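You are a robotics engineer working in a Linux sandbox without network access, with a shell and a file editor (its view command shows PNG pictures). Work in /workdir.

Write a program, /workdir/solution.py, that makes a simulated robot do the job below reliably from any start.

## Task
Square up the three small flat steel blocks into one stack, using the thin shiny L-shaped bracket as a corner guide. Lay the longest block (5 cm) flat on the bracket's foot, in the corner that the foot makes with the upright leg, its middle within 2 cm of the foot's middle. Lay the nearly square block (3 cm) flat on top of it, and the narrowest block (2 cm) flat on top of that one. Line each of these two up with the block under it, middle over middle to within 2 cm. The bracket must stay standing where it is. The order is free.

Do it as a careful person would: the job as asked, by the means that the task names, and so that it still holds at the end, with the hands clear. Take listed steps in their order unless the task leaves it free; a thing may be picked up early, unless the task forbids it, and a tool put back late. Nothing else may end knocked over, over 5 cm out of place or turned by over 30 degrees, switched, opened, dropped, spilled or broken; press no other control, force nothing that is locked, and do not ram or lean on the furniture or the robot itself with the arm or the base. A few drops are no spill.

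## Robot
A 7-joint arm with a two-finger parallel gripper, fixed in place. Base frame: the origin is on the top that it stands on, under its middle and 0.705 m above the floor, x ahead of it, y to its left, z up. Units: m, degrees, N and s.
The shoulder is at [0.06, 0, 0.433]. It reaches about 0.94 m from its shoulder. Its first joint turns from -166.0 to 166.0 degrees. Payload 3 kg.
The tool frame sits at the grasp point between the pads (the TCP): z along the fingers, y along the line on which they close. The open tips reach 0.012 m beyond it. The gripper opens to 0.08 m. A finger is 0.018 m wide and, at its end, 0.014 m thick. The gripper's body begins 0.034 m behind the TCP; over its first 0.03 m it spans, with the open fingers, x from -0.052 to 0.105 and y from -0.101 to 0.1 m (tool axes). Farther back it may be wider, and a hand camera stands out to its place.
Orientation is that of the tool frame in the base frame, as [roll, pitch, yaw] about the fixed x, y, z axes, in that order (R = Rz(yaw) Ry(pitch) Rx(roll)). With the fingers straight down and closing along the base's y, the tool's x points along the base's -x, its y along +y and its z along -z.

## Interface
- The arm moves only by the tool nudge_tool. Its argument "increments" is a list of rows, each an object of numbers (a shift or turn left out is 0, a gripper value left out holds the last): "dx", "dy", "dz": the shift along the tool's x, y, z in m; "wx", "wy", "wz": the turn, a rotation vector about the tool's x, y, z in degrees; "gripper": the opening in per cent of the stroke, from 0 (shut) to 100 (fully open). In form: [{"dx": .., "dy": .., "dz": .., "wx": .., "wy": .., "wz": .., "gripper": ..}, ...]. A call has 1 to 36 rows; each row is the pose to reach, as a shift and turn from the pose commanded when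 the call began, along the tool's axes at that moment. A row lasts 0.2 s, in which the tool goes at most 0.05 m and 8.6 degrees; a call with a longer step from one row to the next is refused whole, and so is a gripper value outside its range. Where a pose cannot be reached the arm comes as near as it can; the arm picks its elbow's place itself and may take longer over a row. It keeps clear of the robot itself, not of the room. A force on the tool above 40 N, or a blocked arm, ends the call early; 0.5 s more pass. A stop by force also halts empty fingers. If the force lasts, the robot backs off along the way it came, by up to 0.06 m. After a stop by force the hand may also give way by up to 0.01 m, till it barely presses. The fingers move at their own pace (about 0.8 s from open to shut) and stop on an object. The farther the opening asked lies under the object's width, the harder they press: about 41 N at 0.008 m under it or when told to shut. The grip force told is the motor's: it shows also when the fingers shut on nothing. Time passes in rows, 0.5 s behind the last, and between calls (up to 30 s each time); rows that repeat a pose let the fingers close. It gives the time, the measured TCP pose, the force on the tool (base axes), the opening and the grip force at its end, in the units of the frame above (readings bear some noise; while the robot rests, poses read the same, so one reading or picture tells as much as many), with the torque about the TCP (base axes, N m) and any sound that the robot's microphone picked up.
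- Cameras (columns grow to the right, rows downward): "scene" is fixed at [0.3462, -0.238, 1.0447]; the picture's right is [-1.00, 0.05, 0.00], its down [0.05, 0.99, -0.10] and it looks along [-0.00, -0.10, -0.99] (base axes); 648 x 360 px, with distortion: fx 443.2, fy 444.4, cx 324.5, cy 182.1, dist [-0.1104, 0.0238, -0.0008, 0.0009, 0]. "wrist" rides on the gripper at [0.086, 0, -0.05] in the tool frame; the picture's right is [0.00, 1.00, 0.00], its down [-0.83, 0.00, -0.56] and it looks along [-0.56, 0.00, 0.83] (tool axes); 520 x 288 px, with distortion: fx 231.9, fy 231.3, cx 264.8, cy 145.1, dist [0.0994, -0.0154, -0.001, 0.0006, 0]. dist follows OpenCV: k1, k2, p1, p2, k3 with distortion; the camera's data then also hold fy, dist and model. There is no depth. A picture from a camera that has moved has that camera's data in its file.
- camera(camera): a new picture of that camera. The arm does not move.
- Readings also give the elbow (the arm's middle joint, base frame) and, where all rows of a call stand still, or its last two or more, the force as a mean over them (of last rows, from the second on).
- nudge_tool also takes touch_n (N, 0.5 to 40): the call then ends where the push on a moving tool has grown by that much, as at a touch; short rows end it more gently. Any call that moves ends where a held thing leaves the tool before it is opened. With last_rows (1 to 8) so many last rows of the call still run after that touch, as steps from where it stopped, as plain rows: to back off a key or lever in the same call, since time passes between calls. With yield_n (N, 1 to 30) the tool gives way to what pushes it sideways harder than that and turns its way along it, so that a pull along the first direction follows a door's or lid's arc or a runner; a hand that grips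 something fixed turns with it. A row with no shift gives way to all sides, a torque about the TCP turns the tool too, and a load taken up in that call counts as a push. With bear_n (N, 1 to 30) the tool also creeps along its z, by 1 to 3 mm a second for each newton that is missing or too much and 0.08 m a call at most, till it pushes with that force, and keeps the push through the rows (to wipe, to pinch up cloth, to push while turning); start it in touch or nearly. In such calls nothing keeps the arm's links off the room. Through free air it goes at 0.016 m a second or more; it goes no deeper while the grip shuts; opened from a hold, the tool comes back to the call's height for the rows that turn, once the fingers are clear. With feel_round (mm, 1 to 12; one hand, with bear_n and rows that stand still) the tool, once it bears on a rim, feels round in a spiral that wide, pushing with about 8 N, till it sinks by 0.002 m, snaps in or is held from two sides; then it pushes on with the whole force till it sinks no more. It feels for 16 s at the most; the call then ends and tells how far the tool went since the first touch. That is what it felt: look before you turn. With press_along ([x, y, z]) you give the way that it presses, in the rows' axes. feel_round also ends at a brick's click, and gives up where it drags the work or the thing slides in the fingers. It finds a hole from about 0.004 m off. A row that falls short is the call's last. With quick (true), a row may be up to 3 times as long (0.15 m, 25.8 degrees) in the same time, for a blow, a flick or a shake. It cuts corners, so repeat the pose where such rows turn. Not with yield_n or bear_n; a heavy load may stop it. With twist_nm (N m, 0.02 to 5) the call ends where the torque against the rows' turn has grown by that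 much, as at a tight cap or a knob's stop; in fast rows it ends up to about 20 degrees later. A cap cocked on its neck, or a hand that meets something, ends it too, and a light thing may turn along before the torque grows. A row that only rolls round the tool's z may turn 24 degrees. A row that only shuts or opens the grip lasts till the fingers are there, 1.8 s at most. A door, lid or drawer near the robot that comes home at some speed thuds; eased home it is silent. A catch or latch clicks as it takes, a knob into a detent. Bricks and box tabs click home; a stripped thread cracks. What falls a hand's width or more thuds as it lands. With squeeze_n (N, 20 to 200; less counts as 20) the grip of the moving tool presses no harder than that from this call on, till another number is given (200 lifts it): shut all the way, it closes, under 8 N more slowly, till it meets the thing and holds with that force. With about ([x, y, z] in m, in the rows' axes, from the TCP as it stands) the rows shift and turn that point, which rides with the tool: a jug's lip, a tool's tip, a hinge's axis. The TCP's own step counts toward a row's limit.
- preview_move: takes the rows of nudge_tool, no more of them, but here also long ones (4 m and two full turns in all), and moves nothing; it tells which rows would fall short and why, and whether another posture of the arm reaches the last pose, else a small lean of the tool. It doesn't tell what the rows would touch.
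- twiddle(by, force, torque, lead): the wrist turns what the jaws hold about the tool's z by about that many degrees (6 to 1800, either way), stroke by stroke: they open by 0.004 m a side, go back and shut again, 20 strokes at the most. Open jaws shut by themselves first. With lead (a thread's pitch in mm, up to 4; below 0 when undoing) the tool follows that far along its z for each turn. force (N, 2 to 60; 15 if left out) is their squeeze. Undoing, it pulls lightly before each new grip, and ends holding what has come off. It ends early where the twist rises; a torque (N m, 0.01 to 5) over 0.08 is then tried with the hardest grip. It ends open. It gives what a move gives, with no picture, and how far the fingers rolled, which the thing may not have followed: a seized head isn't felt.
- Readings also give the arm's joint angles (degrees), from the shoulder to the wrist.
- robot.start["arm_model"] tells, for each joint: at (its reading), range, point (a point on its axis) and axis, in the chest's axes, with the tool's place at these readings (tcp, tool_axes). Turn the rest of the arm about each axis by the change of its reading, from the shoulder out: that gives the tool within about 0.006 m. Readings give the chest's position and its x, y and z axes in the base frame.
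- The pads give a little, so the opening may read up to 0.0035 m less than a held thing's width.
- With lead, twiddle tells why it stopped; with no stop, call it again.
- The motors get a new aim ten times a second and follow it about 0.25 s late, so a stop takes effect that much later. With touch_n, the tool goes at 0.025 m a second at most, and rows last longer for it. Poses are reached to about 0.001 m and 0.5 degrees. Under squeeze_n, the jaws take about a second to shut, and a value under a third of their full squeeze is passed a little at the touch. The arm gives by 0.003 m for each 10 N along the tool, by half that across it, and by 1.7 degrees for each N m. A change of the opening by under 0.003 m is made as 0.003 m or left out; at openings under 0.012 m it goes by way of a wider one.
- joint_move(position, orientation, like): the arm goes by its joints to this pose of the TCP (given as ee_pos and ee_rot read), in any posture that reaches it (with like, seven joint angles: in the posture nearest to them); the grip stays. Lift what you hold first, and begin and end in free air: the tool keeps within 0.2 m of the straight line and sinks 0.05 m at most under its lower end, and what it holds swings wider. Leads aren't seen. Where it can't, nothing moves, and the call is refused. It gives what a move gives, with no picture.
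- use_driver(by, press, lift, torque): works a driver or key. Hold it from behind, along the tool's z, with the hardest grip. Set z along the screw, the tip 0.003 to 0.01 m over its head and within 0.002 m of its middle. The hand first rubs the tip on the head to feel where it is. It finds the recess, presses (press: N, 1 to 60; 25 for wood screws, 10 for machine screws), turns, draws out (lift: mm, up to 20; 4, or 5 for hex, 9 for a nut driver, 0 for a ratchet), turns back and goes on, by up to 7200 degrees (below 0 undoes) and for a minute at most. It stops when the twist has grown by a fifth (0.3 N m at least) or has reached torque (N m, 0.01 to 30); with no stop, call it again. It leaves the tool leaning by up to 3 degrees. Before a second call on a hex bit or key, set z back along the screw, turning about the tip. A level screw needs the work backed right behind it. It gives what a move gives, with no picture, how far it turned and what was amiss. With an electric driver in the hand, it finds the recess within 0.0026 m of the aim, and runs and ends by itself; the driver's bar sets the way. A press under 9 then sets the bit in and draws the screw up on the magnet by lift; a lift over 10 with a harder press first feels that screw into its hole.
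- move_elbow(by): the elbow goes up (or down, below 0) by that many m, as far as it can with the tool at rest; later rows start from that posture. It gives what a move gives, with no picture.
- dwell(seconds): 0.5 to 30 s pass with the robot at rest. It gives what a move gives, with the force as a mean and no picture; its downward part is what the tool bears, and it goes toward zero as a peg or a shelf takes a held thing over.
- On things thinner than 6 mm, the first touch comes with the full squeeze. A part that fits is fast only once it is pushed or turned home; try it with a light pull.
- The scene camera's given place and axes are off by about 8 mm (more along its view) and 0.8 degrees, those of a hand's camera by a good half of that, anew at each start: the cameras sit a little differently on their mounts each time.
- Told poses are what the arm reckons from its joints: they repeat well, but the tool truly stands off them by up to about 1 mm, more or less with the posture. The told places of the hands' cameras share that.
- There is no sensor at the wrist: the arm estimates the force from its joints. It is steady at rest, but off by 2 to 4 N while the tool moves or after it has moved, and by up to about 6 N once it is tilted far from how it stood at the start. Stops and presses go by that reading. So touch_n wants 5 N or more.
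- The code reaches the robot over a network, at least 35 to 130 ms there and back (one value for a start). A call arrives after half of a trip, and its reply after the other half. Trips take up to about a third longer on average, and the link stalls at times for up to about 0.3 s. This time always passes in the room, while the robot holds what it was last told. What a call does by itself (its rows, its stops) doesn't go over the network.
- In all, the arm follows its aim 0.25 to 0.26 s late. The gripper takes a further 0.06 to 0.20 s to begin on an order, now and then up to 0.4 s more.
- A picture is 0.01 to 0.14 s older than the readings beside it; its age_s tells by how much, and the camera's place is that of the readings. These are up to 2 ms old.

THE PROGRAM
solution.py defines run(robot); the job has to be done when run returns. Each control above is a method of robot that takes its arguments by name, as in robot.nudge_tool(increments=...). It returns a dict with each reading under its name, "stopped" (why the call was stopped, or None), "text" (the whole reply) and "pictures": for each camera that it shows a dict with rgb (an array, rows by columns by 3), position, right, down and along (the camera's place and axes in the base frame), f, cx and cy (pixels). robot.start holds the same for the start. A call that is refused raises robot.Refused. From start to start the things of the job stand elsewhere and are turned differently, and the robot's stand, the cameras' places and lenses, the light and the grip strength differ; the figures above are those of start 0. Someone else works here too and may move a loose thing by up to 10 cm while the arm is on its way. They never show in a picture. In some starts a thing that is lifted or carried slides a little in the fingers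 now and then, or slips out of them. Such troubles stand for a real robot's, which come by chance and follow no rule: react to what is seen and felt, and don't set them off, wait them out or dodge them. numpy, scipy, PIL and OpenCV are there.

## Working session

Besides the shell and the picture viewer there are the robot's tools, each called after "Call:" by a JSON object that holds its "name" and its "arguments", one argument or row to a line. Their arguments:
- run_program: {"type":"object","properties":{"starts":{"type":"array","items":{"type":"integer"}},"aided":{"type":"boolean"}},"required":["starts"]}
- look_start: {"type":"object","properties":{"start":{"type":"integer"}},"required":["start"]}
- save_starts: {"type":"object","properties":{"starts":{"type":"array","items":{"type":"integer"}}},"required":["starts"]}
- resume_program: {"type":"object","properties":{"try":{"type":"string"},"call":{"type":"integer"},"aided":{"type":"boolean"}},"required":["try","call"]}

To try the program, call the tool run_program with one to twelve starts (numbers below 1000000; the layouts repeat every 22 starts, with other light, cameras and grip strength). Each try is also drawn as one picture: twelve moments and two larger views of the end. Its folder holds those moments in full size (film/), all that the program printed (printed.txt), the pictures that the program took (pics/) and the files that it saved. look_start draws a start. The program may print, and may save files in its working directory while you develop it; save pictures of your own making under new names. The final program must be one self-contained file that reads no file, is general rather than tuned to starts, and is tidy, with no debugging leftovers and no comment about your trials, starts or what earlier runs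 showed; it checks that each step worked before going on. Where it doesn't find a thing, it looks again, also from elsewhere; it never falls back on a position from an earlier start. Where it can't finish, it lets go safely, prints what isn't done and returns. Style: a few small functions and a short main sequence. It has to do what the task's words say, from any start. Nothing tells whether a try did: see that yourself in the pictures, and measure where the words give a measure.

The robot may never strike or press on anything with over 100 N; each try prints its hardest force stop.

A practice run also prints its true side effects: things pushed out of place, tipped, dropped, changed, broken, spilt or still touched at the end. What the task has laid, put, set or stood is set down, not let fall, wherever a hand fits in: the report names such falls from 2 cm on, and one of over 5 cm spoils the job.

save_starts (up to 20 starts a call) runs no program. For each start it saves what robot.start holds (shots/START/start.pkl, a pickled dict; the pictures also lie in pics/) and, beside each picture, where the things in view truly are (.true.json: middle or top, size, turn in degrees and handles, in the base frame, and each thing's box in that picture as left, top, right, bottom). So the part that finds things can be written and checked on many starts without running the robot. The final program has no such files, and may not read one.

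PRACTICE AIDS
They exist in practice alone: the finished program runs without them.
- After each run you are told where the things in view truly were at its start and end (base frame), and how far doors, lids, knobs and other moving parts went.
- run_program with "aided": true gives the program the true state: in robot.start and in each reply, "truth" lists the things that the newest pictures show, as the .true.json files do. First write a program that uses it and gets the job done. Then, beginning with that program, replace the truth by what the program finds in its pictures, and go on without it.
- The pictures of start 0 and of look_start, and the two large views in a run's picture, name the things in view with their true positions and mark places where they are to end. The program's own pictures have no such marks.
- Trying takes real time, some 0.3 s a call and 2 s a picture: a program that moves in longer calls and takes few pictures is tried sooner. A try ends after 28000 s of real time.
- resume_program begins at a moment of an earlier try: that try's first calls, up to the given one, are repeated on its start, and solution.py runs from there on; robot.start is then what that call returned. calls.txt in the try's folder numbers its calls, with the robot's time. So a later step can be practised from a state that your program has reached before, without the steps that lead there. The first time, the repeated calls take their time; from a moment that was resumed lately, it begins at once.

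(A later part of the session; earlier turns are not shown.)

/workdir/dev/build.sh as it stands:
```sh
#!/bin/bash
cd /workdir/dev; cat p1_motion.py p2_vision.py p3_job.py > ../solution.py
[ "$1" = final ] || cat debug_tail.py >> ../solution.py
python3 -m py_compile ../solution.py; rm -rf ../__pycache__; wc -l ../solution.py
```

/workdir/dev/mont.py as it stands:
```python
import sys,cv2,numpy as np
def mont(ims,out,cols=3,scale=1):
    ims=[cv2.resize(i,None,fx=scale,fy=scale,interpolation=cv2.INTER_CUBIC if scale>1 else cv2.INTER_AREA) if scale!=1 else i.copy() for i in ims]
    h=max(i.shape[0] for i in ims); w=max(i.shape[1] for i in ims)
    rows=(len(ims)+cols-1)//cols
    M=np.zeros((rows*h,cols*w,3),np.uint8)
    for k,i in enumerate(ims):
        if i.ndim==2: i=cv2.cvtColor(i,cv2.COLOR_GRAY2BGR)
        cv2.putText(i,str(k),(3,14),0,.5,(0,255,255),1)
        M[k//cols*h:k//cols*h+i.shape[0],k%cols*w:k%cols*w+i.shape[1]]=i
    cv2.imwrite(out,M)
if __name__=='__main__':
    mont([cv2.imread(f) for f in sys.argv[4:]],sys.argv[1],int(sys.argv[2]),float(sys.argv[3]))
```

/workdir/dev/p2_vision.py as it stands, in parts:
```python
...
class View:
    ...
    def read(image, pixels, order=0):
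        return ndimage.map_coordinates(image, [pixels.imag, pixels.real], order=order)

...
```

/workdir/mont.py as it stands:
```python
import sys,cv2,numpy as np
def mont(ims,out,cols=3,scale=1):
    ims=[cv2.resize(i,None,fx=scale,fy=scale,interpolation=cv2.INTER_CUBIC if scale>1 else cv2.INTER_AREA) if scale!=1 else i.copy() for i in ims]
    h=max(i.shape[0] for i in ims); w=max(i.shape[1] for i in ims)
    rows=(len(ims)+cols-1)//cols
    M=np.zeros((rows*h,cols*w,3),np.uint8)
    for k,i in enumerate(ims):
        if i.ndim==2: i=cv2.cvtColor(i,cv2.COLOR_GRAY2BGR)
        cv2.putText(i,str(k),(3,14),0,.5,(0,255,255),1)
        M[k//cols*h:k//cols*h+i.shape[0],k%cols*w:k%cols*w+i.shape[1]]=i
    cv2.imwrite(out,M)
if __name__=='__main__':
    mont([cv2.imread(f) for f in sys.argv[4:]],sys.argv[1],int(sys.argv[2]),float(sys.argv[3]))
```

```bash
cd /workdir/dev; cat p3_job.py; cat debug_tail.py; cat lib.py
```

```text
# ---------------------------------------------------------------- planning

Grasp = namedtuple("Grasp", "hold entry span cost")
FINGER = np.array([[[-0.009, 0, -0.012], [0.009, 0.014, 0.012]], [[-0.011, 0.004, -0.034], [0.011, 0.027, -0.012]]])
PALM = np.array([[[-0.022, -0.101, -0.07], [0.022, 0.101, -0.034]], [[-0.032, -0.101, -0.15], [0.032, 0.101, -0.07]],
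                 [[-0.052, -0.017, -0.08], [-0.022, 0.017, -0.042]], [[0.022, -0.015, -0.095], [0.106, 0.015, -0.05]]])
UNDERSIDE = np.array([(x, y, -0.032) for x in (-0.025, 0.025) for y in np.linspace(-0.11, 0.11, 9)]
                     + [(x, y, -0.042) for x in (-0.06, 0.11) for y in (-0.02, 0.02)]
                     + [(0, y, 0.008) for y in (-0.05, -0.03, 0.03, 0.05)])
FLIPS = np.array([np.eye(4), turn("z", 180)])


def grasps(block):
    """Ways to grasp a block: the tool in its frame once shut and before, the width held, and how odd the way is."""
    rows = []
    for across, lean, offset, skew in itertools.product((0, 1), range(-30, 51, 10), (-1, 0, 1), (0, -15, 15)):
        length, span = 2 * block.boxes[0, 1, [across, 1 - across]]
        tips = 0.012 * np.cos(np.radians(lean)) + 0.009 * abs(np.sin(np.radians(lean)))
        hold = turn("z", 90 * across) @ tool_pose([0.2 * offset * length, 0, tips + 0.001], 0, lean)
        cost = (abs(lean) - 20) ** 2 / 400 + 0.7 * (lean < 0) + 0.3 * abs(offset) + 0.1 * abs(skew) + across
        rows.append((hold, turn("z", skew) @ hold, span, cost))
    return Grasp(*map(np.array, zip(*rows)))


def gap_to(boxes, points):
    """For each set of points, the least distance to the boxes."""
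    return np.min([np.linalg.norm(points - np.clip(points, *box), axis=-1).min(-1) for box in boxes], 0)


def clutter(views, points):
    """From 0 to 1: how steadily the pictures show something other than a bare surface at the points."""
    shown = covered = np.zeros(points.shape[:-1])
    for view in views:
        pixels = view.project(apply(np.linalg.inv(view.pose), points))
        known = view.read(view.known, pixels)
        shown, covered = shown + known, covered + known * (1 - view.read(view.bare, pixels))
    return ((covered + 0.2) / (shown + 0.5)) ** 4


# ---------------------------------------------------------------- looking

class Bench:
    """Finds the things with the cameras and keeps track of where they are."""

    def __init__(self, arm):
        self.arm, self.views, self.mount = arm, [], None
        self.places, self.traces, self.table = {}, {}, [np.zeros(2)]
        self.stacked = []
        self.eye = np.linalg.inv(arm.pose) @ View(arm.robot.start["pictures"]["wrist"]).pose

    def photograph(self):
        picture = self.arm.robot.camera(camera="wrist")["pictures"]["wrist"]
        view = View(picture, np.eye(4) if self.mount is None else self.mount)
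        finger = np.array([*itertools.product(*FINGER[0].T), *itertools.product(*FINGER[1].T)])
        finger = finger + [0, self.arm.reply["width"] / 2, 0]
        view.hide(self.arm.pose, [finger, finger * [1, -1, 1]], 5)
        return view

    def look_at(self, point, height, heading=None):
        """A picture of a point on the table, with the hand as near to the heading as the arm allows."""
        heading = heading_of(self.arm.pose) if heading is None else heading
        turns, leans = np.array(list(itertools.product(range(-180, 180, 20), (0, 20, 35, -15)))).T
        poses = np.array([tool_pose([0, 0, height], heading + extra, lean) for extra, lean in zip(turns, leans)])
        eyes = poses @ self.eye
        poses[:, :2, 3] = point[:2] - eyes[:, :2, 3] + eyes[:, :2, 2] * (eyes[:, 2, 3] / eyes[:, 2, 2])[:, None]
        cost = np.where(self.arm.chain.postures(poses)[1], np.abs(turns) + 1.5 * np.abs(leans - 5), np.inf)
        if np.isinf(cost.min()):
            raise Setback("a spot is out of the camera's reach")
        self.arm.travel(poses[cost.argmin()])
        return self.photograph()

    def lose(self, shape, trace=None):
        pose = self.places.pop(shape, None)
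        self.traces[shape] = (pose if trace is None else trace)[:2, 3]

    def note(self, view):
        """Takes in the things that a picture shows and keeps it as evidence of the clutter; tells which they were."""
        slack, loose, shown = 0.004 * (self.mount is None), [b for b in BLOCKS if b not in self.stacked], []
        if BRACKET not in self.places:
            shown += [seen for seen in sightings(view, [BRACKET, *loose], slack) if seen.shape is BRACKET]
            self.believe(view, shown)
        if BRACKET in self.places:
            view.hide(self.places[BRACKET], STACKS[len(self.stacked)].corners)
        believed = self.believe(view, sightings(view, loose, slack))
        self.keep(view)
        return believed

    def believe(self, view, found):
        believed = []
        for seen in found:
            if seen.support < 0.68 or seen.shape in believed:
                continue
            x, y, depth = (np.linalg.inv(view.pose) @ seen.pose)[:3, 3]
            rivals = [shape for shape, pose in self.places.items()
                      if shape is not seen.shape and apart(pose, seen.pose) < 0.02]
            last = not rivals and set(self.places) | {seen.shape} == {BRACKET, *BLOCKS}
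            if np.hypot(x, y) > 0.75 * depth or depth > 0.4 or seen.shown < (0.6 if last else 0.9):
                self.traces.setdefault(seen.shape, seen.pose[:2, 3])
            elif BRACKET not in rivals:
                for shape in rivals:
                    self.lose(shape)
                self.places[seen.shape] = seen.pose
                believed.append(seen.shape)
        return believed

    def keep(self, view):
        for shape, pose in self.places.items():
            view.hide(pose, shape.corners, 8)
        self.views.append(view)

    def likely_spots(self):
        """Where missing things were last glimpsed, what the scene camera suggests, then ever wider around."""
        scene = View(self.arm.robot.camera(camera="scene")["pictures"]["scene"])
        hints = sorted(sightings(scene, [BRACKET, *BLOCKS], count=100), key=lambda seen: -seen.support * seen.bare)
        traces = [self.traces.pop(shape) for shape in list(self.traces) if shape not in self.places]
        yield from 2 * traces
        for seen in hints:
            if seen.support * seen.bare > 0.5 and all(apart(seen.pose, pose) > 0.03 for pose in self.places.values()):
                yield seen.pose[:2, 3]
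        anchors = traces + [pose[:2, 3] for pose in self.places.values()] or [seen.pose[:2, 3] for seen in hints[:3]]
        grid = np.mgrid[-0.9:0.9:0.13, -0.9:0.9:0.13].reshape(2, -1).T
        distance = np.linalg.norm(grid[:, None] - np.reshape(anchors, (-1, 2)), axis=2).min(1, initial=1)
        yield from grid[np.argsort(distance)[:(distance < 0.2).sum()]]

    def find(self, shapes):
        """Looks at one likely spot after another until the things are found."""
        spots, heading = self.likely_spots(), None
        while missing := [shape for shape in shapes if shape not in self.places]:
            spot = next(spots, None)
            if spot is None:
                raise Setback(f"the {missing[0].name} was not found")
            if 0.17 < np.linalg.norm(spot - self.arm.chain.point[0, :2]) < 0.92:
                found = self.note(self.look_at(spot, HIGH, heading))
                heading = None if found else heading_of(self.arm.pose) + 110
        self.table += [self.places[shape][:2, 3] for shape in shapes]

    def confirm(self, block, view):
        """Makes sure that a block is still about where it was, and places it anew."""
        before = self.places[block]
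        view.hide(self.places[BRACKET], BRACKET.corners[1:])
        pose, support, _ = refit(block, [view], before, (0.004, 0.004))
        seen = block in self.note(view)
        if not seen and block in self.places:
            self.places[block] = pose
            if support < 0.6:
                self.lose(block)
        if block not in self.places or apart(self.places[block], before) > 0.015:
            raise Setback(f"the {block.name} is not where it was")
        self.places[block] = min(self.places[block] @ FLIPS, key=lambda pose: np.abs(pose - before).sum())

    def circle(self, sides):
        """Pictures of the bracket from several sides."""
        bracket = self.places[BRACKET]
        return [self.look_at(apply(bracket, np.array([aim]))[0], HOVER, yaw_of(bracket) + side) for side, aim in sides]

    def place_bracket(self, pose, support):
        if support < 0.6:
            self.lose(BRACKET)
            raise Setback("the bracket is not where it was")
        self.places[BRACKET] = pose

    def calibrate(self):
        """Finds how the wrist camera sits on its mount, and the bracket's exact place, from all four sides."""
        views = self.circle([(0, (0, 0.05, 0)), (90, (0.05, 0, 0)), (180, (0, 0.05, 0)), (270, (0.05, 0, 0))])
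        pose, support, mount = refit(BRACKET, views, self.places[BRACKET], (0.008, 0.008), FLAT,
                                     [0.004] * 3 + [0.008] * 3, reaches=(16, 13, 10, 8, 6, 4, 3, 2, 2))
        self.place_bracket(pose, support)
        self.mount = mount
        for view in self.views + views:
            view.pose = view.pose @ mount
        for view in views:
            self.note(view)

    def inspect(self, block):
        """Looks whether a block lies on the bracket at its level; tells how far it is off its seat, or None."""
        level = BLOCKS.index(block)
        views = self.circle([(180, (0.03, 0, 0)), (90, (0.02, 0, 0)), (0, (0, 0, 0)), (270, (0.02, 0, 0))])
        self.place_bracket(*refit(STACKS[level + 1], views, self.places[BRACKET], (0.004, 0.004))[:2])
        seat = self.places[BRACKET] @ SEATS[level]
        for view in views:
            view.hide(self.places[BRACKET], BRACKET.corners[1:])
        pose, support, _ = refit(block, views, seat, (0.012, 0.008))
        if support < 0.6:
            self.lose(block, seat)
            return None
        self.places[block] = pose
        return max(apart(pose, seat), 0.0004 * abs(yaw_of(np.linalg.inv(seat) @ pose)))


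# ---------------------------------------------------------------- handling

class Stacker:
    """Picks the blocks up and lays them down."""

    def __init__(self, robot):
        self.arm = Arm(robot)
        self.bench = Bench(self.arm)
        self.held, self.failed, self.tolerance = None, [], 0.003

    def hazard(self, poses, opening, block):
        """How risky tool poses are; infinite where the arm cannot take them or would meet a known thing."""
        chain, shape = self.arm.chain, poses.shape[:-2]
        poses, opening = poses.reshape(-1, 4, 4), np.broadcast_to(opening, shape).reshape(-1, 1)
        (low, reached), (high, above) = chain.postures(poses), chain.postures(at_height(poses, HOVER))
        _, axes, joints = chain.forward(low)
        forearm = np.stack([joints[:, 5] + along * (joints[:, 3] - joints[:, 5]) + aside * axes[:, 5]
                            for along in (0, 0.2) for aside in (-0.07, 0, 0.07)], 1)
        things = np.concatenate([apply(pose, other.points) for other, pose in self.bench.places.items()
                                 if other is not block])
        things = things[things[:, 2] > poses[:, 2, 3].min() - 0.0125]
        local = apply(np.linalg.inv(poses), things)
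        folded = np.dstack([local[..., 0], np.abs(local[..., 1]) - opening / 2, local[..., 2]])
        gap = np.min([gap_to(PALM, local), gap_to(FINGER, folded), forearm[..., 2].min(1) - 0.06,
                      np.linalg.norm(forearm[:, :, None] - things, axis=3).min((1, 2)) - 0.065], 0)
        under = np.concatenate([apply(poses, UNDERSIDE), forearm - [0, 0, 0.06]], 1)
        risk = (clutter(self.bench.views, under) * np.interp(under[..., 2], [0.02, 0.06, 0.13], [6, 2, 0])).sum(1)
        risk += 10 * np.clip(1 - gap / 0.018, 0, 1) ** 2
        risk += np.clip(1 - np.minimum(low - chain.low, chain.high - low).min(1) / 0.1, 0, 1)
        for pose in self.failed:
            risk += 3 * ((apart(poses, pose) < 0.03) & (poses[:, :3, 0] @ pose[:3, 0] > 0.97))
        fine = reached & above & (np.abs(low - high).max(1) < 1) & (gap > 0.003)
        return np.where(fine, risk, np.inf).reshape(shape)

    def free_spots(self, block):
        """Poses on bare table, between the places where things have lain."""
        table = np.unique(np.round(self.bench.table, 2), axis=0)
        spots = [0.8 * (a + part * (b - a)) + 0.2 * table.mean(0)
                 for a, b in itertools.combinations(table, 2) for part in (0.25, 0.5, 0.75)]
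        spots = [shift(*spot) for spot in np.unique(np.round(np.divide(spots, 0.04)), axis=0) * 0.04]
        return np.array([spot @ turn("z", yaw) for spot in spots for yaw in range(0, 360, 30)
                         if all(apart(spot, pose) > 0.075 for other, pose in self.bench.places.items()
                                if other is not block)]).reshape(-1, 4, 4)

    def plan(self, block, seat):
        """The block's pose, the grasp and the pose to lay it down in: its seat, or a spot to grasp it anew."""
        ways, starts, ends = grasps(block), self.bench.places[block] @ FLIPS, seat @ FLIPS
        take = ways.cost + self.hazard(starts[:, None] @ ways.entry, ways.span + 0.024, block)
        put = self.hazard(ends[:, None] @ ways.hold, ways.span + 0.012, block)
        direct, last = take.min(0) + put.min(0), ways.cost + put.min(0)
        way, cost = direct.argmin(), direct.min()
        end = ends[put[:, way].argmin()]
        if cost > take.min() + last.min() + 2 and len(spots := self.free_spots(block)):
            first = take.min(0).argmin()
            stop = self.hazard(spots @ ways.hold[first], ways.span[first] + 0.012, block)
            again = np.min([self.hazard(spots @ flip @ ways.hold[last.argmin()], WIDTH + 0.024, block)
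                            for flip in FLIPS], 0)
            detour = take.min() + last.min() + 2 + stop + again + apart(spots, starts[0])
            if detour.min() < cost:
                way, cost, end = first, detour.min(), spots[detour.argmin()]
        if np.isinf(cost):
            self.bench.lose(block)
            raise Setback(f"there is no way to move the {block.name}")
        return starts[take[:, way].argmin()], Grasp(*(values[way] for values in ways)), end

    def pick(self, block, grasp):
        arm, bench = self.arm, self.bench
        arm.grip(grasp.span + 0.024)
        arm.travel(at_height(bench.places[block] @ grasp.entry, HOVER))
        for clearance in (0.03, 0.005):
            bench.confirm(block, bench.photograph())
            tool = bench.places[block] @ grasp.entry
            arm.glide(at_height(tool, arm.pose[2, 3]))
            if arm.lower(shift(z=clearance) @ tool, 0.025, 8):
                self.failed.append(tool)
                raise Setback(f"the hand met something on its way to the {block.name}")
        arm.lower(tool, 0.005, 6)
        arm.grip(0)
        if abs(arm.reply["width"] - grasp.span) > 0.004:
            self.failed.append(tool)
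            raise Setback(f"the fingers missed the {block.name}")
        self.held = block, grasp, tool @ np.linalg.inv(grasp.hold)
        del bench.places[block]
        arm.rise()

    def check_load(self, end):
        """From just short of the bracket: sees that it stands where it did, and how the block sits in the fingers."""
        arm, bench, (block, grasp, _) = self.arm, self.bench, self.held
        arm.travel(at_height(self.back(end, 0.03) @ grasp.hold, HOVER))
        view = bench.photograph()
        pose, support, _ = refit(block, [view], arm.pose @ np.linalg.inv(grasp.hold), (0.008, 0),
                                 [0.004, 0, 0.001, 0, 0, 0])
        if support > 0.6:
            self.held = block, grasp._replace(hold=np.linalg.inv(pose) @ arm.pose), self.held[2]
        view.hide(pose, block.corners, 4)
        if refit(STACKS[len(bench.stacked)], [view], bench.places[BRACKET], (0, 0))[1] < 0.45:
            bench.place_bracket(None, 0)

    def back(self, pose, distance):
        """The pose moved away from the bracket's leg."""
        return frame(distance * self.bench.places[BRACKET][:3, 0]) @ pose

    def set_down(self, end, run_in=0.0):
        """Lowers the held block short of its pose, eases it there, and lets go once it is felt to rest."""
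        arm, (block, grasp, _) = self.arm, self.held
        tool = end @ grasp.hold
        short = self.back(tool, run_in) if run_in else tool
        (arm.glide if run_in else arm.travel)(at_height(short, HOVER))
        if arm.lower(shift(z=0.004) @ short, 0.025, 8) and arm.pose[2, 3] > tool[2, 3] + 0.007:
            self.failed.append(tool)
            raise Setback(f"the {block.name} met something on its way down")
        arm.glide(at_height(tool, arm.pose[2, 3] + 0.0005), 0.015)
        if not arm.lower(shift(z=-0.005) @ tool, 0.005, 6):
            raise Setback(f"nothing bears the {block.name}")
        arm.grip(grasp.span + 0.012)
        self.held, self.bench.places[block] = None, end
        arm.rise()
        arm.grip(0.08)

    def stack(self, block):
        """One move of a block: onto its seat, or to a spot where it can be grasped the right way."""
        bench = self.bench
        bench.find([BRACKET, block])
        bench.confirm(block, bench.look_at(bench.places[block][:3, 3], HIGH))
        seat = bench.places[BRACKET] @ SEATS[BLOCKS.index(block)]
        bench.places[block], grasp, end = self.plan(block, seat)
        self.pick(block, grasp)
        if apart(end, seat) > 0:
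            return self.set_down(end)
        self.check_load(end)
        self.set_down(end, 0.008)
        error = bench.inspect(block)
        if error is None or error > self.tolerance:
            self.tolerance = min(0.012, self.tolerance + 0.003)
            raise Setback(f"the {block.name} does not lie well")
        bench.stacked.append(block)

    def recover(self):
        """Leaves the hand empty and above the things."""
        arm = self.arm
        if self.held and arm.reply["width"] < 0.01:
            self.bench.lose(self.held[0], arm.pose)
            self.held = None
        if self.held:
            self.set_down(self.held[2])
        arm.grip(max(arm.reply["width"] + 0.012, WIDTH + 0.024) if arm.pose[2, 3] < 0.07 else 0.08)
        arm.rise()
        arm.grip(0.08)


def run(robot):
    stacker = Stacker(robot)
    bench, troubled = stacker.bench, False
    for _ in range(24):
        try:
            if troubled:
                stacker.recover()
            troubled = False
            if len(bench.stacked) == len(BLOCKS):
                break
            if bench.mount is None:
                bench.find([BRACKET, *BLOCKS])
                bench.calibrate()
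            stacker.stack(BLOCKS[len(bench.stacked)])
        except Setback as setback:
            print(setback)
            troubled = True
    for block in BLOCKS[len(bench.stacked):]:
        print(f"Not done: the {block.name} is not on the stack.")


# ---- development tail
import pickle as _pk, time as _time
np.set_printoptions(precision=4, suppress=True, linewidth=200)
_LOG = []
_run = run
def _fmt(p): return f"[{p[0,3]:.4f} {p[1,3]:.4f} {p[2,3]:.4f}] yaw {yaw_of(p):.1f}"
def _wrap(cls, name, show):
    f = getattr(cls, name)
    def g(self, *a, **k):
        r = f(self, *a, **k); show(self, r, *a, **k); return r
    setattr(cls, name, g)
_T = {}
def _truth(r):
    for t in r.get('truth', []) or []: _T[t['name'][:2]] = t
def _photo(self, view):
    _LOG.append(dict(kind='view', pic=_T.get('pic'), truth=_T.get('truth'), cmd=self.arm.pose.copy(), reply={k: v for k, v in self.arm.reply.items() if k not in ('truth', 'pictures')}, mount=self.mount, places={s.name: p for s, p in self.places.items()}, stacked=len(self.stacked), who=[f.function for f in __import__('inspect').stack()[2:6]]))
    p = self.arm.pose
    print(f"  pic {len(_LOG)-1} t={self.arm.reply['t']:.1f} at {p[:3,3].round(3)} h {heading_of(p):.0f} lean {np.degrees(np.arcsin(p[2,0])):.0f}", _LOG[-1]['who'][:3])
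_wrap(Bench, 'photograph', _photo)
_wrap(Bench, 'believe', lambda self, r, view, found: print('     seen', [(s.shape.name, _fmt(s.pose), round(s.support, 2), round(s.shown, 2), round(s.bare, 2), s.shape in r) for s in found]) if found else None)
_wrap(Stacker, 'plan', lambda self, r, block, seat: print(f"PLAN {block.name} from {_fmt(r[0])} to {_fmt(r[2])} direct {apart(r[2], seat)==0} span {r[1].span:.3f} lean {np.degrees(np.arcsin(r[1].hold[2,0])):.0f} offset {r[1].hold[:2,3]} cost {r[1].cost:.2f}"))
_wrap(Arm, 'lower', lambda self, r, goal, speed, force: print(f"     lower touch={r} z {self.pose[2,3]:.4f} goal {goal[2,3]:.4f} F {self.reply['ft_force']}") if r or speed < .01 else None)
_wrap(Bench, 'calibrate', lambda self, r: print('MOUNT', self.mount[:3, 3], _fmt(self.places[BRACKET])))
_wrap(Bench, 'inspect', lambda self, r, block: print('INSPECT', block.name, r))
_refit = refit
def refit(shape, views, pose, *a, **k):
    r = _refit(shape, views, pose, *a, **k); d = np.linalg.inv(pose) @ r[0]
    print(f"     refit {shape.name} n={len(views)} support {r[1]:.2f} moved {(d[:3,3]*1e3).round(1)} {yaw_of(d):.1f}"); return r
class _Spy:
    def __init__(self, robot): self._r = robot; self.start = robot.start; self.Refused = robot.Refused; self.low = 1
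    def camera(self, **k):
        r = self._r.camera(**k); _T['pic'] = r['pictures'][k['camera']]; _T['truth'] = r.get('truth'); return r
    def __getattr__(self, name):
        f = getattr(self._r, name)
        def g(**k):
            r = f(**k)
            if r.get('stopped') and 'as much as was asked' not in r['stopped']: print('     STOP', name, r['t'], r['ee_pos'], r['stopped'], r.get('sound'))
            return r
        return g
def run(robot):
    t0 = _time.process_time()
    try: _run(_Spy(robot))
    finally:
        print('cpu', _time.process_time() - t0); _pk.dump(_LOG, open('log.pkl', 'wb'))
from collections import namedtuple
import pickle,sys,itertools,time,glob,json
exec(open('/workdir/dev/p1_motion.py').read())
exec(open('/workdir/dev/p2_vision.py').read())
exec(open('/workdir/dev/p3_job.py').read())
sys.path.insert(0,'/workdir/dev')
from mont import mont
NAME={'angle bracket':BRACKET,'50 mm gauge block':BLOCKS[0],'30 mm gauge block':BLOCKS[1],'20 mm gauge block':BLOCKS[2]}
def true_poses(truth):
    out={}
    for t in truth:
        if t['name'] in NAME:
            c=t['centre']; z=c[2]-t['size'][2]/2
            out[NAME[t['name']]]=shift(c[0],c[1],0 if z<0.0012 else z)@turn('z',t['yaw'])
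    return out
def draw(im,view,shape,pose,col,S=1):
    px,n,w=view.outline(shape,np.linalg.inv(view.pose)@pose[None])
    for p,ww in zip(px[0],w[0]):
        if ww>0: cv2.circle(im,(int(round((p.real+.5)*S-.5)),int(round((p.imag+.5)*S-.5))),1 if ww>.31 and S>1 else 0,col,-1)
def yaw(p): return np.degrees(np.arctan2(p[...,1,0],p[...,0,0]))
FINGER0=np.array([(x,y,z) for x in (-.01,.01) for y,z in ((-.002,.012),(.015,.012),(-.002,-.012),(.005,-.04),(.05,-.034))])
def wview(pic,reply,mount=np.eye(4)):
    v=View(pic,mount)
    for side in (1,-1): v.hide(read_pose(reply),[(FINGER0+[0,reply['width']/2,0])*[1,side,1]],0)
    return v
np.set_printoptions(precision=2,suppress=True,linewidth=200)
```

```bash
cd /workdir; ls runs | tail -30; ls runs/009_start9; head -30 runs/009_start9/calls.txt; cat runs/009_start9/printed.txt | head -150
```

```text
003_start3
004_start4
005_start12
006_start11
006_start34
007_start0
007_start1
007_start10
007_start13
007_start14
007_start2
007_start3
007_start5
007_start6
007_start7
007_start8
007_start9
008_start0
009_start0
009_start9
calls.txt
film
film.png
log.pkl
pics
printed.txt
solution.py
1 0.1 s camera
2 3.6 s joint_move
3 3.6 s camera
4 5.7 s joint_move
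5 6.7 s joint_move
6 6.8 s camera
7 9.9 s joint_move
8 10.7 s joint_move
9 10.8 s camera
10 15.7 s joint_move
11 17.0 s joint_move
12 17.1 s camera
13 23.9 s joint_move
14 24.0 s camera
15 27.1 s joint_move
16 27.1 s camera
17 30.1 s joint_move
18 30.2 s camera
19 33.2 s joint_move
20 34.0 s joint_move
21 34.0 s camera
22 35.7 s nudge_tool
23 37.0 s joint_move
24 37.1 s camera
25 38.3 s nudge_tool
26 42.2 s nudge_tool
27 42.3 s camera
28 43.4 s nudge_tool
29 45.4 s nudge_tool
30 47.4 s nudge_tool
  pic 0 t=3.6 at [0.336 0.018 0.19 ] h 180 lean 35 ['look_at', 'find', 'run']
     seen [('3 cm block', '[0.2914 0.0376 0.0000] yaw 33.0', np.float64(0.89), np.float64(1.0), np.float64(0.87), True)]
  pic 1 t=6.7 at [ 0.483 -0.044  0.19 ] h 180 lean 0 ['look_at', 'find', 'run']
     seen [('bracket', '[0.6295 0.0044 0.0000] yaw 40.2', np.float64(0.94), np.float64(1.0), np.float64(0.9), True)]
     seen [('5 cm block', '[0.8420 -0.1082 0.0000] yaw -48.3', np.float64(0.84), np.float64(1.0), np.float64(1.0), False), ('2 cm block', '[0.5614 -0.0215 0.0000] yaw -49.3', np.float64(0.9), np.float64(1.0), np.float64(0.97), True)]
  pic 2 t=10.7 at [ 0.762 -0.133  0.19 ] h 180 lean 0 ['look_at', 'find', 'run']
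     seen [('5 cm block', '[0.8394 -0.1066 0.0000] yaw -47.4', np.float64(0.85), np.float64(1.0), np.float64(0.91), True), ('5 cm block', '[1.1729 -0.1579 0.0000] yaw -89.9', np.float64(0.73), np.float64(0.53), np.float64(0.86), True), ('5 cm block', '[1.1750 -0.2258 0.0000] yaw 84.8', np.float64(0.67), np.float64(0.54), np.float64(0.85), True), ('2 cm block', '[1.0362 0.2379 0.0000] yaw 0.2', np.float64(0.63), np.float64(0.91), np.float64(0.8), False)]
  pic 3 t=17.0 at [0.623 0.064 0.125] h 40 lean 0 ['look_at', 'circle', 'calibrate']
  pic 4 t=23.9 at [0.647 0.062 0.125] h 130 lean 0 ['look_at', 'circle', 'calibrate']
  pic 5 t=27.1 at [0.572 0.022 0.125] h -140 lean 0 ['look_at', 'circle', 'calibrate']
  pic 6 t=30.1 at [0.689 0.011 0.125] h -50 lean 0 ['look_at', 'circle', 'calibrate']
     refit bracket n=4 support 0.90 moved [-11.9   0.2   0. ] -0.8
     seen [('2 cm block', '[0.5512 -0.0263 0.0000] yaw -42.7', np.float64(0.76), np.float64(0.94), np.float64(0.94), True), ('5 cm block', '[0.3564 0.1884 0.0000] yaw 90.4', np.float64(0.65), np.float64(0.63), np.float64(0.74), False)]
     seen [('2 cm block', '[0.5513 -0.0283 0.0000] yaw -50.6', np.float64(0.83), np.float64(1.0), np.float64(0.9), True), ('5 cm block', '[0.8269 -0.1135 0.0000] yaw -48.3', np.float64(0.85), np.float64(0.57), np.float64(0.92), False)]
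     seen [('2 cm block', '[0.5523 -0.0280 0.0000] yaw -49.7', np.float64(0.82), np.float64(1.0), np.float64(0.95), True), ('3 cm block', '[0.8214 -0.1068 0.0000] yaw -47.7', np.float64(0.73), np.float64(0.6), np.float64(1.0), False)]
     seen [('5 cm block', '[0.8139 0.1719 0.0000] yaw 8.0', np.float64(0.61), np.float64(0.87), np.float64(0.57), False)]
MOUNT [-0.005  -0.0076 -0.0009] [0.6204 -0.0032 0.0000] yaw 39.4
  pic 7 t=34.0 at [ 0.841 -0.11   0.19 ] h -50 lean 20 ['look_at', 'stack', 'run']
     refit 5 cm block n=1 support 0.74 moved [-1.6 -9.4  0. ] -1.1
     seen [('5 cm block', '[0.8275 -0.1145 0.0000] yaw -48.8', np.float64(0.92), np.float64(1.0), np.float64(0.78), True)]
PLAN 5 cm block from [0.8275 -0.1145 0.0000] yaw -48.8 to [0.6184 -0.0048 0.0025] yaw -140.6 direct True span 0.035 lean 30 offset [-0.01  0.  ] cost 0.55
  pic 8 t=37.0 at [ 0.821 -0.107  0.125] h -49 lean 30 ['pick', 'stack', 'run']
     refit 5 cm block n=1 support 0.97 moved [-0.6  0.2  0. ] -0.2
     seen [('5 cm block', '[0.8272 -0.1139 0.0000] yaw -49.0', np.float64(0.97), np.float64(1.0), np.float64(0.84), True), ('5 cm block', '[0.9805 -0.1669 0.0000] yaw -89.8', np.float64(0.74), np.float64(0.7), np.float64(0.81), True)]
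  pic 9 t=42.2 at [ 0.821 -0.106  0.046] h -49 lean 30 ['pick', 'stack', 'run']
     refit 5 cm block n=1 support 0.97 moved [-0.2  0.2  0. ] 0.5
     seen [('5 cm block', '[0.8272 -0.1136 0.0000] yaw -48.5', np.float64(0.97), np.float64(1.0), np.float64(0.87), True), ('3 cm block', '[0.9474 -0.1577 0.0000] yaw 1.8', np.float64(0.83), np.float64(0.5), np.float64(0.94), False)]
     lower touch=False z 0.0159 goal 0.0159 F [1.2, 0.5, 2.1]
  pic 10 t=54.6 at [0.649 0.021 0.125] h -141 lean 30 ['check_load', 'stack', 'run']
     refit 5 cm block n=1 support 0.79 moved [ 0.1 -0.   0.2] -0.0
     refit stack n=1 support 0.90 moved [1.2 0.4 0. ] -0.1
     lower touch=True z 0.0182 goal 0.0132 F [0.3, 0.6, 1.3]
  pic 11 t=70.9 at [ 0.618 -0.005  0.125] h -141 lean 0 ['look_at', 'circle', 'inspect']
  pic 12 t=74.0 at [0.615 0.035 0.125] h 129 lean 0 ['look_at', 'circle', 'inspect']
  pic 13 t=80.9 at [0.646 0.017 0.125] h 39 lean 0 ['look_at', 'circle', 'inspect']
  pic 14 t=83.5 at [ 0.656 -0.016  0.125] h -51 lean 0 ['look_at', 'circle', 'inspect']
     refit stack n=4 support 0.88 moved [-2.1  0.8  0. ] 0.5
     refit 5 cm block n=4 support 0.86 moved [ 1.3 -0.9  0. ] -0.5
INSPECT 5 cm block 0.0015997598996847552
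  pic 15 t=85.8 at [ 0.389 -0.082  0.19 ] h -51 lean -15 ['look_at', 'stack', 'run']
     refit 3 cm block n=1 support 0.87 moved [-9.4 -1.5  0. ] 0.7
     seen [('3 cm block', '[0.2843 0.0312 0.0000] yaw 33.6', np.float64(0.87), np.float64(1.0), np.float64(0.98), True), ('2 cm block', '[0.5421 0.5221 0.0000] yaw -83.1', np.float64(0.62), np.float64(0.84), np.float64(0.5), False)]
PLAN 3 cm block from [0.2843 0.0312 0.0000] yaw -146.4 to [0.6164 -0.0055 0.0115] yaw -140.1 direct True span 0.035 lean 30 offset [-0.006  0.   ] cost 2.05
  pic 16 t=91.9 at [0.288 0.036 0.125] h -131 lean 30 ['pick', 'stack', 'run']
     refit 3 cm block n=1 support 0.83 moved [ 0.3 -1.1  0. ] -0.8
     seen [('3 cm block', '[0.2834 0.0320 0.0000] yaw 32.9', np.float64(0.83), np.float64(1.0), np.float64(0.97), True)]
  pic 17 t=97.1 at [0.287 0.036 0.046] h -132 lean 30 ['pick', 'stack', 'run']
     refit 3 cm block n=1 support 0.73 moved [-0.5 -0.6  0. ] 0.4
     seen [('3 cm block', '[0.2835 0.0327 0.0000] yaw 33.3', np.float64(0.71), np.float64(1.0), np.float64(0.53), True)]
     lower touch=False z 0.0159 goal 0.0159 F [-0.3, 2.0, 2.3]
  pic 18 t=108.6 at [0.644 0.018 0.125] h -140 lean 30 ['check_load', 'stack', 'run']
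     refit 3 cm block n=1 support 0.83 moved [ 5.5  0.  -0.2] -0.0
     refit stack n=1 support 0.82 moved [ 0.8 -0.6  0. ] 0.1
     lower touch=True z 0.0277 goal 0.0226 F [2.3, 1.1, 0.7]
  pic 19 t=124.3 at [ 0.616 -0.005  0.125] h -140 lean 0 ['look_at', 'circle', 'inspect']
  pic 20 t=127.6 at [0.613 0.035 0.125] h 130 lean 0 ['look_at', 'circle', 'inspect']
  pic 21 t=134.5 at [0.644 0.017 0.125] h 40 lean 0 ['look_at', 'circle', 'inspect']
  pic 22 t=137.1 at [ 0.655 -0.017  0.125] h -50 lean 0 ['look_at', 'circle', 'inspect']
     refit stack n=4 support 0.85 moved [ 0.1 -0.4  0. ] -0.7
     refit 3 cm block n=4 support 0.83 moved [-0.1 -1.   0. ] 0.4
INSPECT 3 cm block 0.0010111629230129665
  pic 23 t=138.8 at [ 0.602 -0.087  0.19 ] h -50 lean 0 ['look_at', 'stack', 'run']
     refit 2 cm block n=1 support 0.85 moved [0.7 0.6 0. ] -1.3
     seen [('2 cm block', '[0.5532 -0.0282 0.0000] yaw -50.8', np.float64(0.84), np.float64(1.0), np.float64(0.99), True)]
PLAN 2 cm block from [0.5532 -0.0282 0.0000] yaw -50.8 to [0.4400 -0.0400 0.0000] yaw 150.0 direct False span 0.020 lean 20 offset [0. 0.] cost 1.00
  pic 24 t=144.6 at [ 0.553 -0.028  0.125] h 39 lean 20 ['pick', 'stack', 'run']
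     refit 2 cm block n=1 support 0.84 moved [-0.9  0.3  0. ] -0.4
     seen [('2 cm block', '[0.5529 -0.0272 0.0000] yaw -51.2', np.float64(0.84), np.float64(1.0), np.float64(0.9), True)]
  pic 25 t=149.7 at [ 0.553 -0.027  0.045] h 39 lean 20 ['pick', 'stack', 'run']
     refit 2 cm block n=1 support 0.89 moved [ 0.2 -1.1  0. ] 1.0
     lower touch=False z 0.0154 goal 0.0154 F [-0.6, 1.4, 0.5]
     STOP joint_move 163.3 [0.5078, -0.035, 0.1213] the held thing left the tool; the commanded pose is now the measured one None
the held thing left the tool; the commanded pose is now the measured one
  pic 26 t=169.9 at [ 0.573 -0.076  0.19 ] h -32 lean 0 ['look_at', 'find', 'stack']
     seen [('2 cm block', '[0.4987 -0.0306 0.0000] yaw 63.7', np.float64(0.91), np.float64(1.0), np.float64(0.96), True)]
  pic 27 t=170.9 at [ 0.564 -0.072  0.19 ] h -32 lean 0 ['look_at', 'stack', 'run']
     refit 2 cm block n=1 support 0.89 moved [ 0.1 -0.2  0. ] 0.3
     seen [('2 cm block', '[0.4990 -0.0306 0.0000] yaw 64.1', np.float64(0.89), np.float64(1.0), np.float64(0.99), True), ('2 cm block', '[0.6811 0.1674 0.0000] yaw -84.5', np.float64(0.57), np.float64(0.7), np.float64(0.69), True)]
PLAN 2 cm block from [0.4990 -0.0306 0.0000] yaw 64.1 to [0.6167 -0.0057 0.0205] yaw -140.7 direct True span 0.035 lean 20 offset [-0.004  0.   ] cost 0.30
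  pic 28 t=180.6 at [ 0.497 -0.034  0.125] h 64 lean 20 ['pick', 'stack', 'run']
     refit 2 cm block n=1 support 0.96 moved [-0.3  1.3  0. ] 0.6
     seen [('2 cm block', '[0.4977 -0.0303 0.0000] yaw 64.6', np.float64(0.96), np.float64(1.0), np.float64(0.89), True), ('2 cm block', '[0.3362 -0.0096 0.0000] yaw -81.0', np.float64(0.57), np.float64(1.0), np.float64(1.0), True), ('2 cm block', '[0.4001 0.1415 0.0000] yaw 55.5', np.float64(0.55), np.float64(0.81), np.float64(0.99), True)]
  pic 29 t=185.7 at [ 0.496 -0.034  0.045] h 65 lean 20 ['pick', 'stack', 'run']
     refit 2 cm block n=1 support 0.80 moved [-0.9 -0.1  0. ] -1.1
     lower touch=False z 0.0154 goal 0.0154 F [-1.5, 0.7, -0.1]
  pic 30 t=198.6 at [0.643 0.016 0.125] h -141 lean 20 ['check_load', 'stack', 'run']
     refit 2 cm block n=1 support 0.92 moved [0.9 0.  0.2] -0.0
     refit stack n=1 support 0.87 moved [-0.  -0.1  0. ] 1.3
     lower touch=True z 0.0376 goal 0.0307 F [1.5, 1.6, 1.8]
  pic 31 t=212.7 at [ 0.616 -0.006  0.125] h -141 lean 0 ['look_at', 'circle', 'inspect']
  pic 32 t=215.8 at [0.613 0.034 0.125] h 129 lean 0 ['look_at', 'circle', 'inspect']
  pic 33 t=222.7 at [0.644 0.016 0.125] h 39 lean 0 ['look_at', 'circle', 'inspect']
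  pic 34 t=225.3 at [ 0.655 -0.017  0.125] h -51 lean 0 ['look_at', 'circle', 'inspect']
     refit stack n=4 support 0.86 moved [-0.   0.5  0. ] 0.7
     refit 2 cm block n=4 support 0.77 moved [ 0.1 -0.7  0. ] -0.9
INSPECT 2 cm block 0.0007362706203654348
cpu 11.628570450000002
```

```bash
cd /workdir/dev; python3 - <<'E'
s=open('debug_tail.py').read()
s=s.replace("_LOG = []\n","_LOG = []\n_DBG = open('debug.txt', 'w'); _print = print\ndef print(*a):\n    _print(*a, file=_DBG, flush=True)\n    if not isinstance(a[0], str) or a[0].startswith(('Not', 'cpu')): _print(len(_LOG), *a)\n")
s=s.replace("round(s.support, 2), round(s.shown, 2), round(s.bare, 2)","f'{s.support:.2f} {s.shown:.2f} {s.bare:.2f}'")
open('debug_tail.py','w').write(s)
E
./build.sh
```

```text
811 ../solution.py
```

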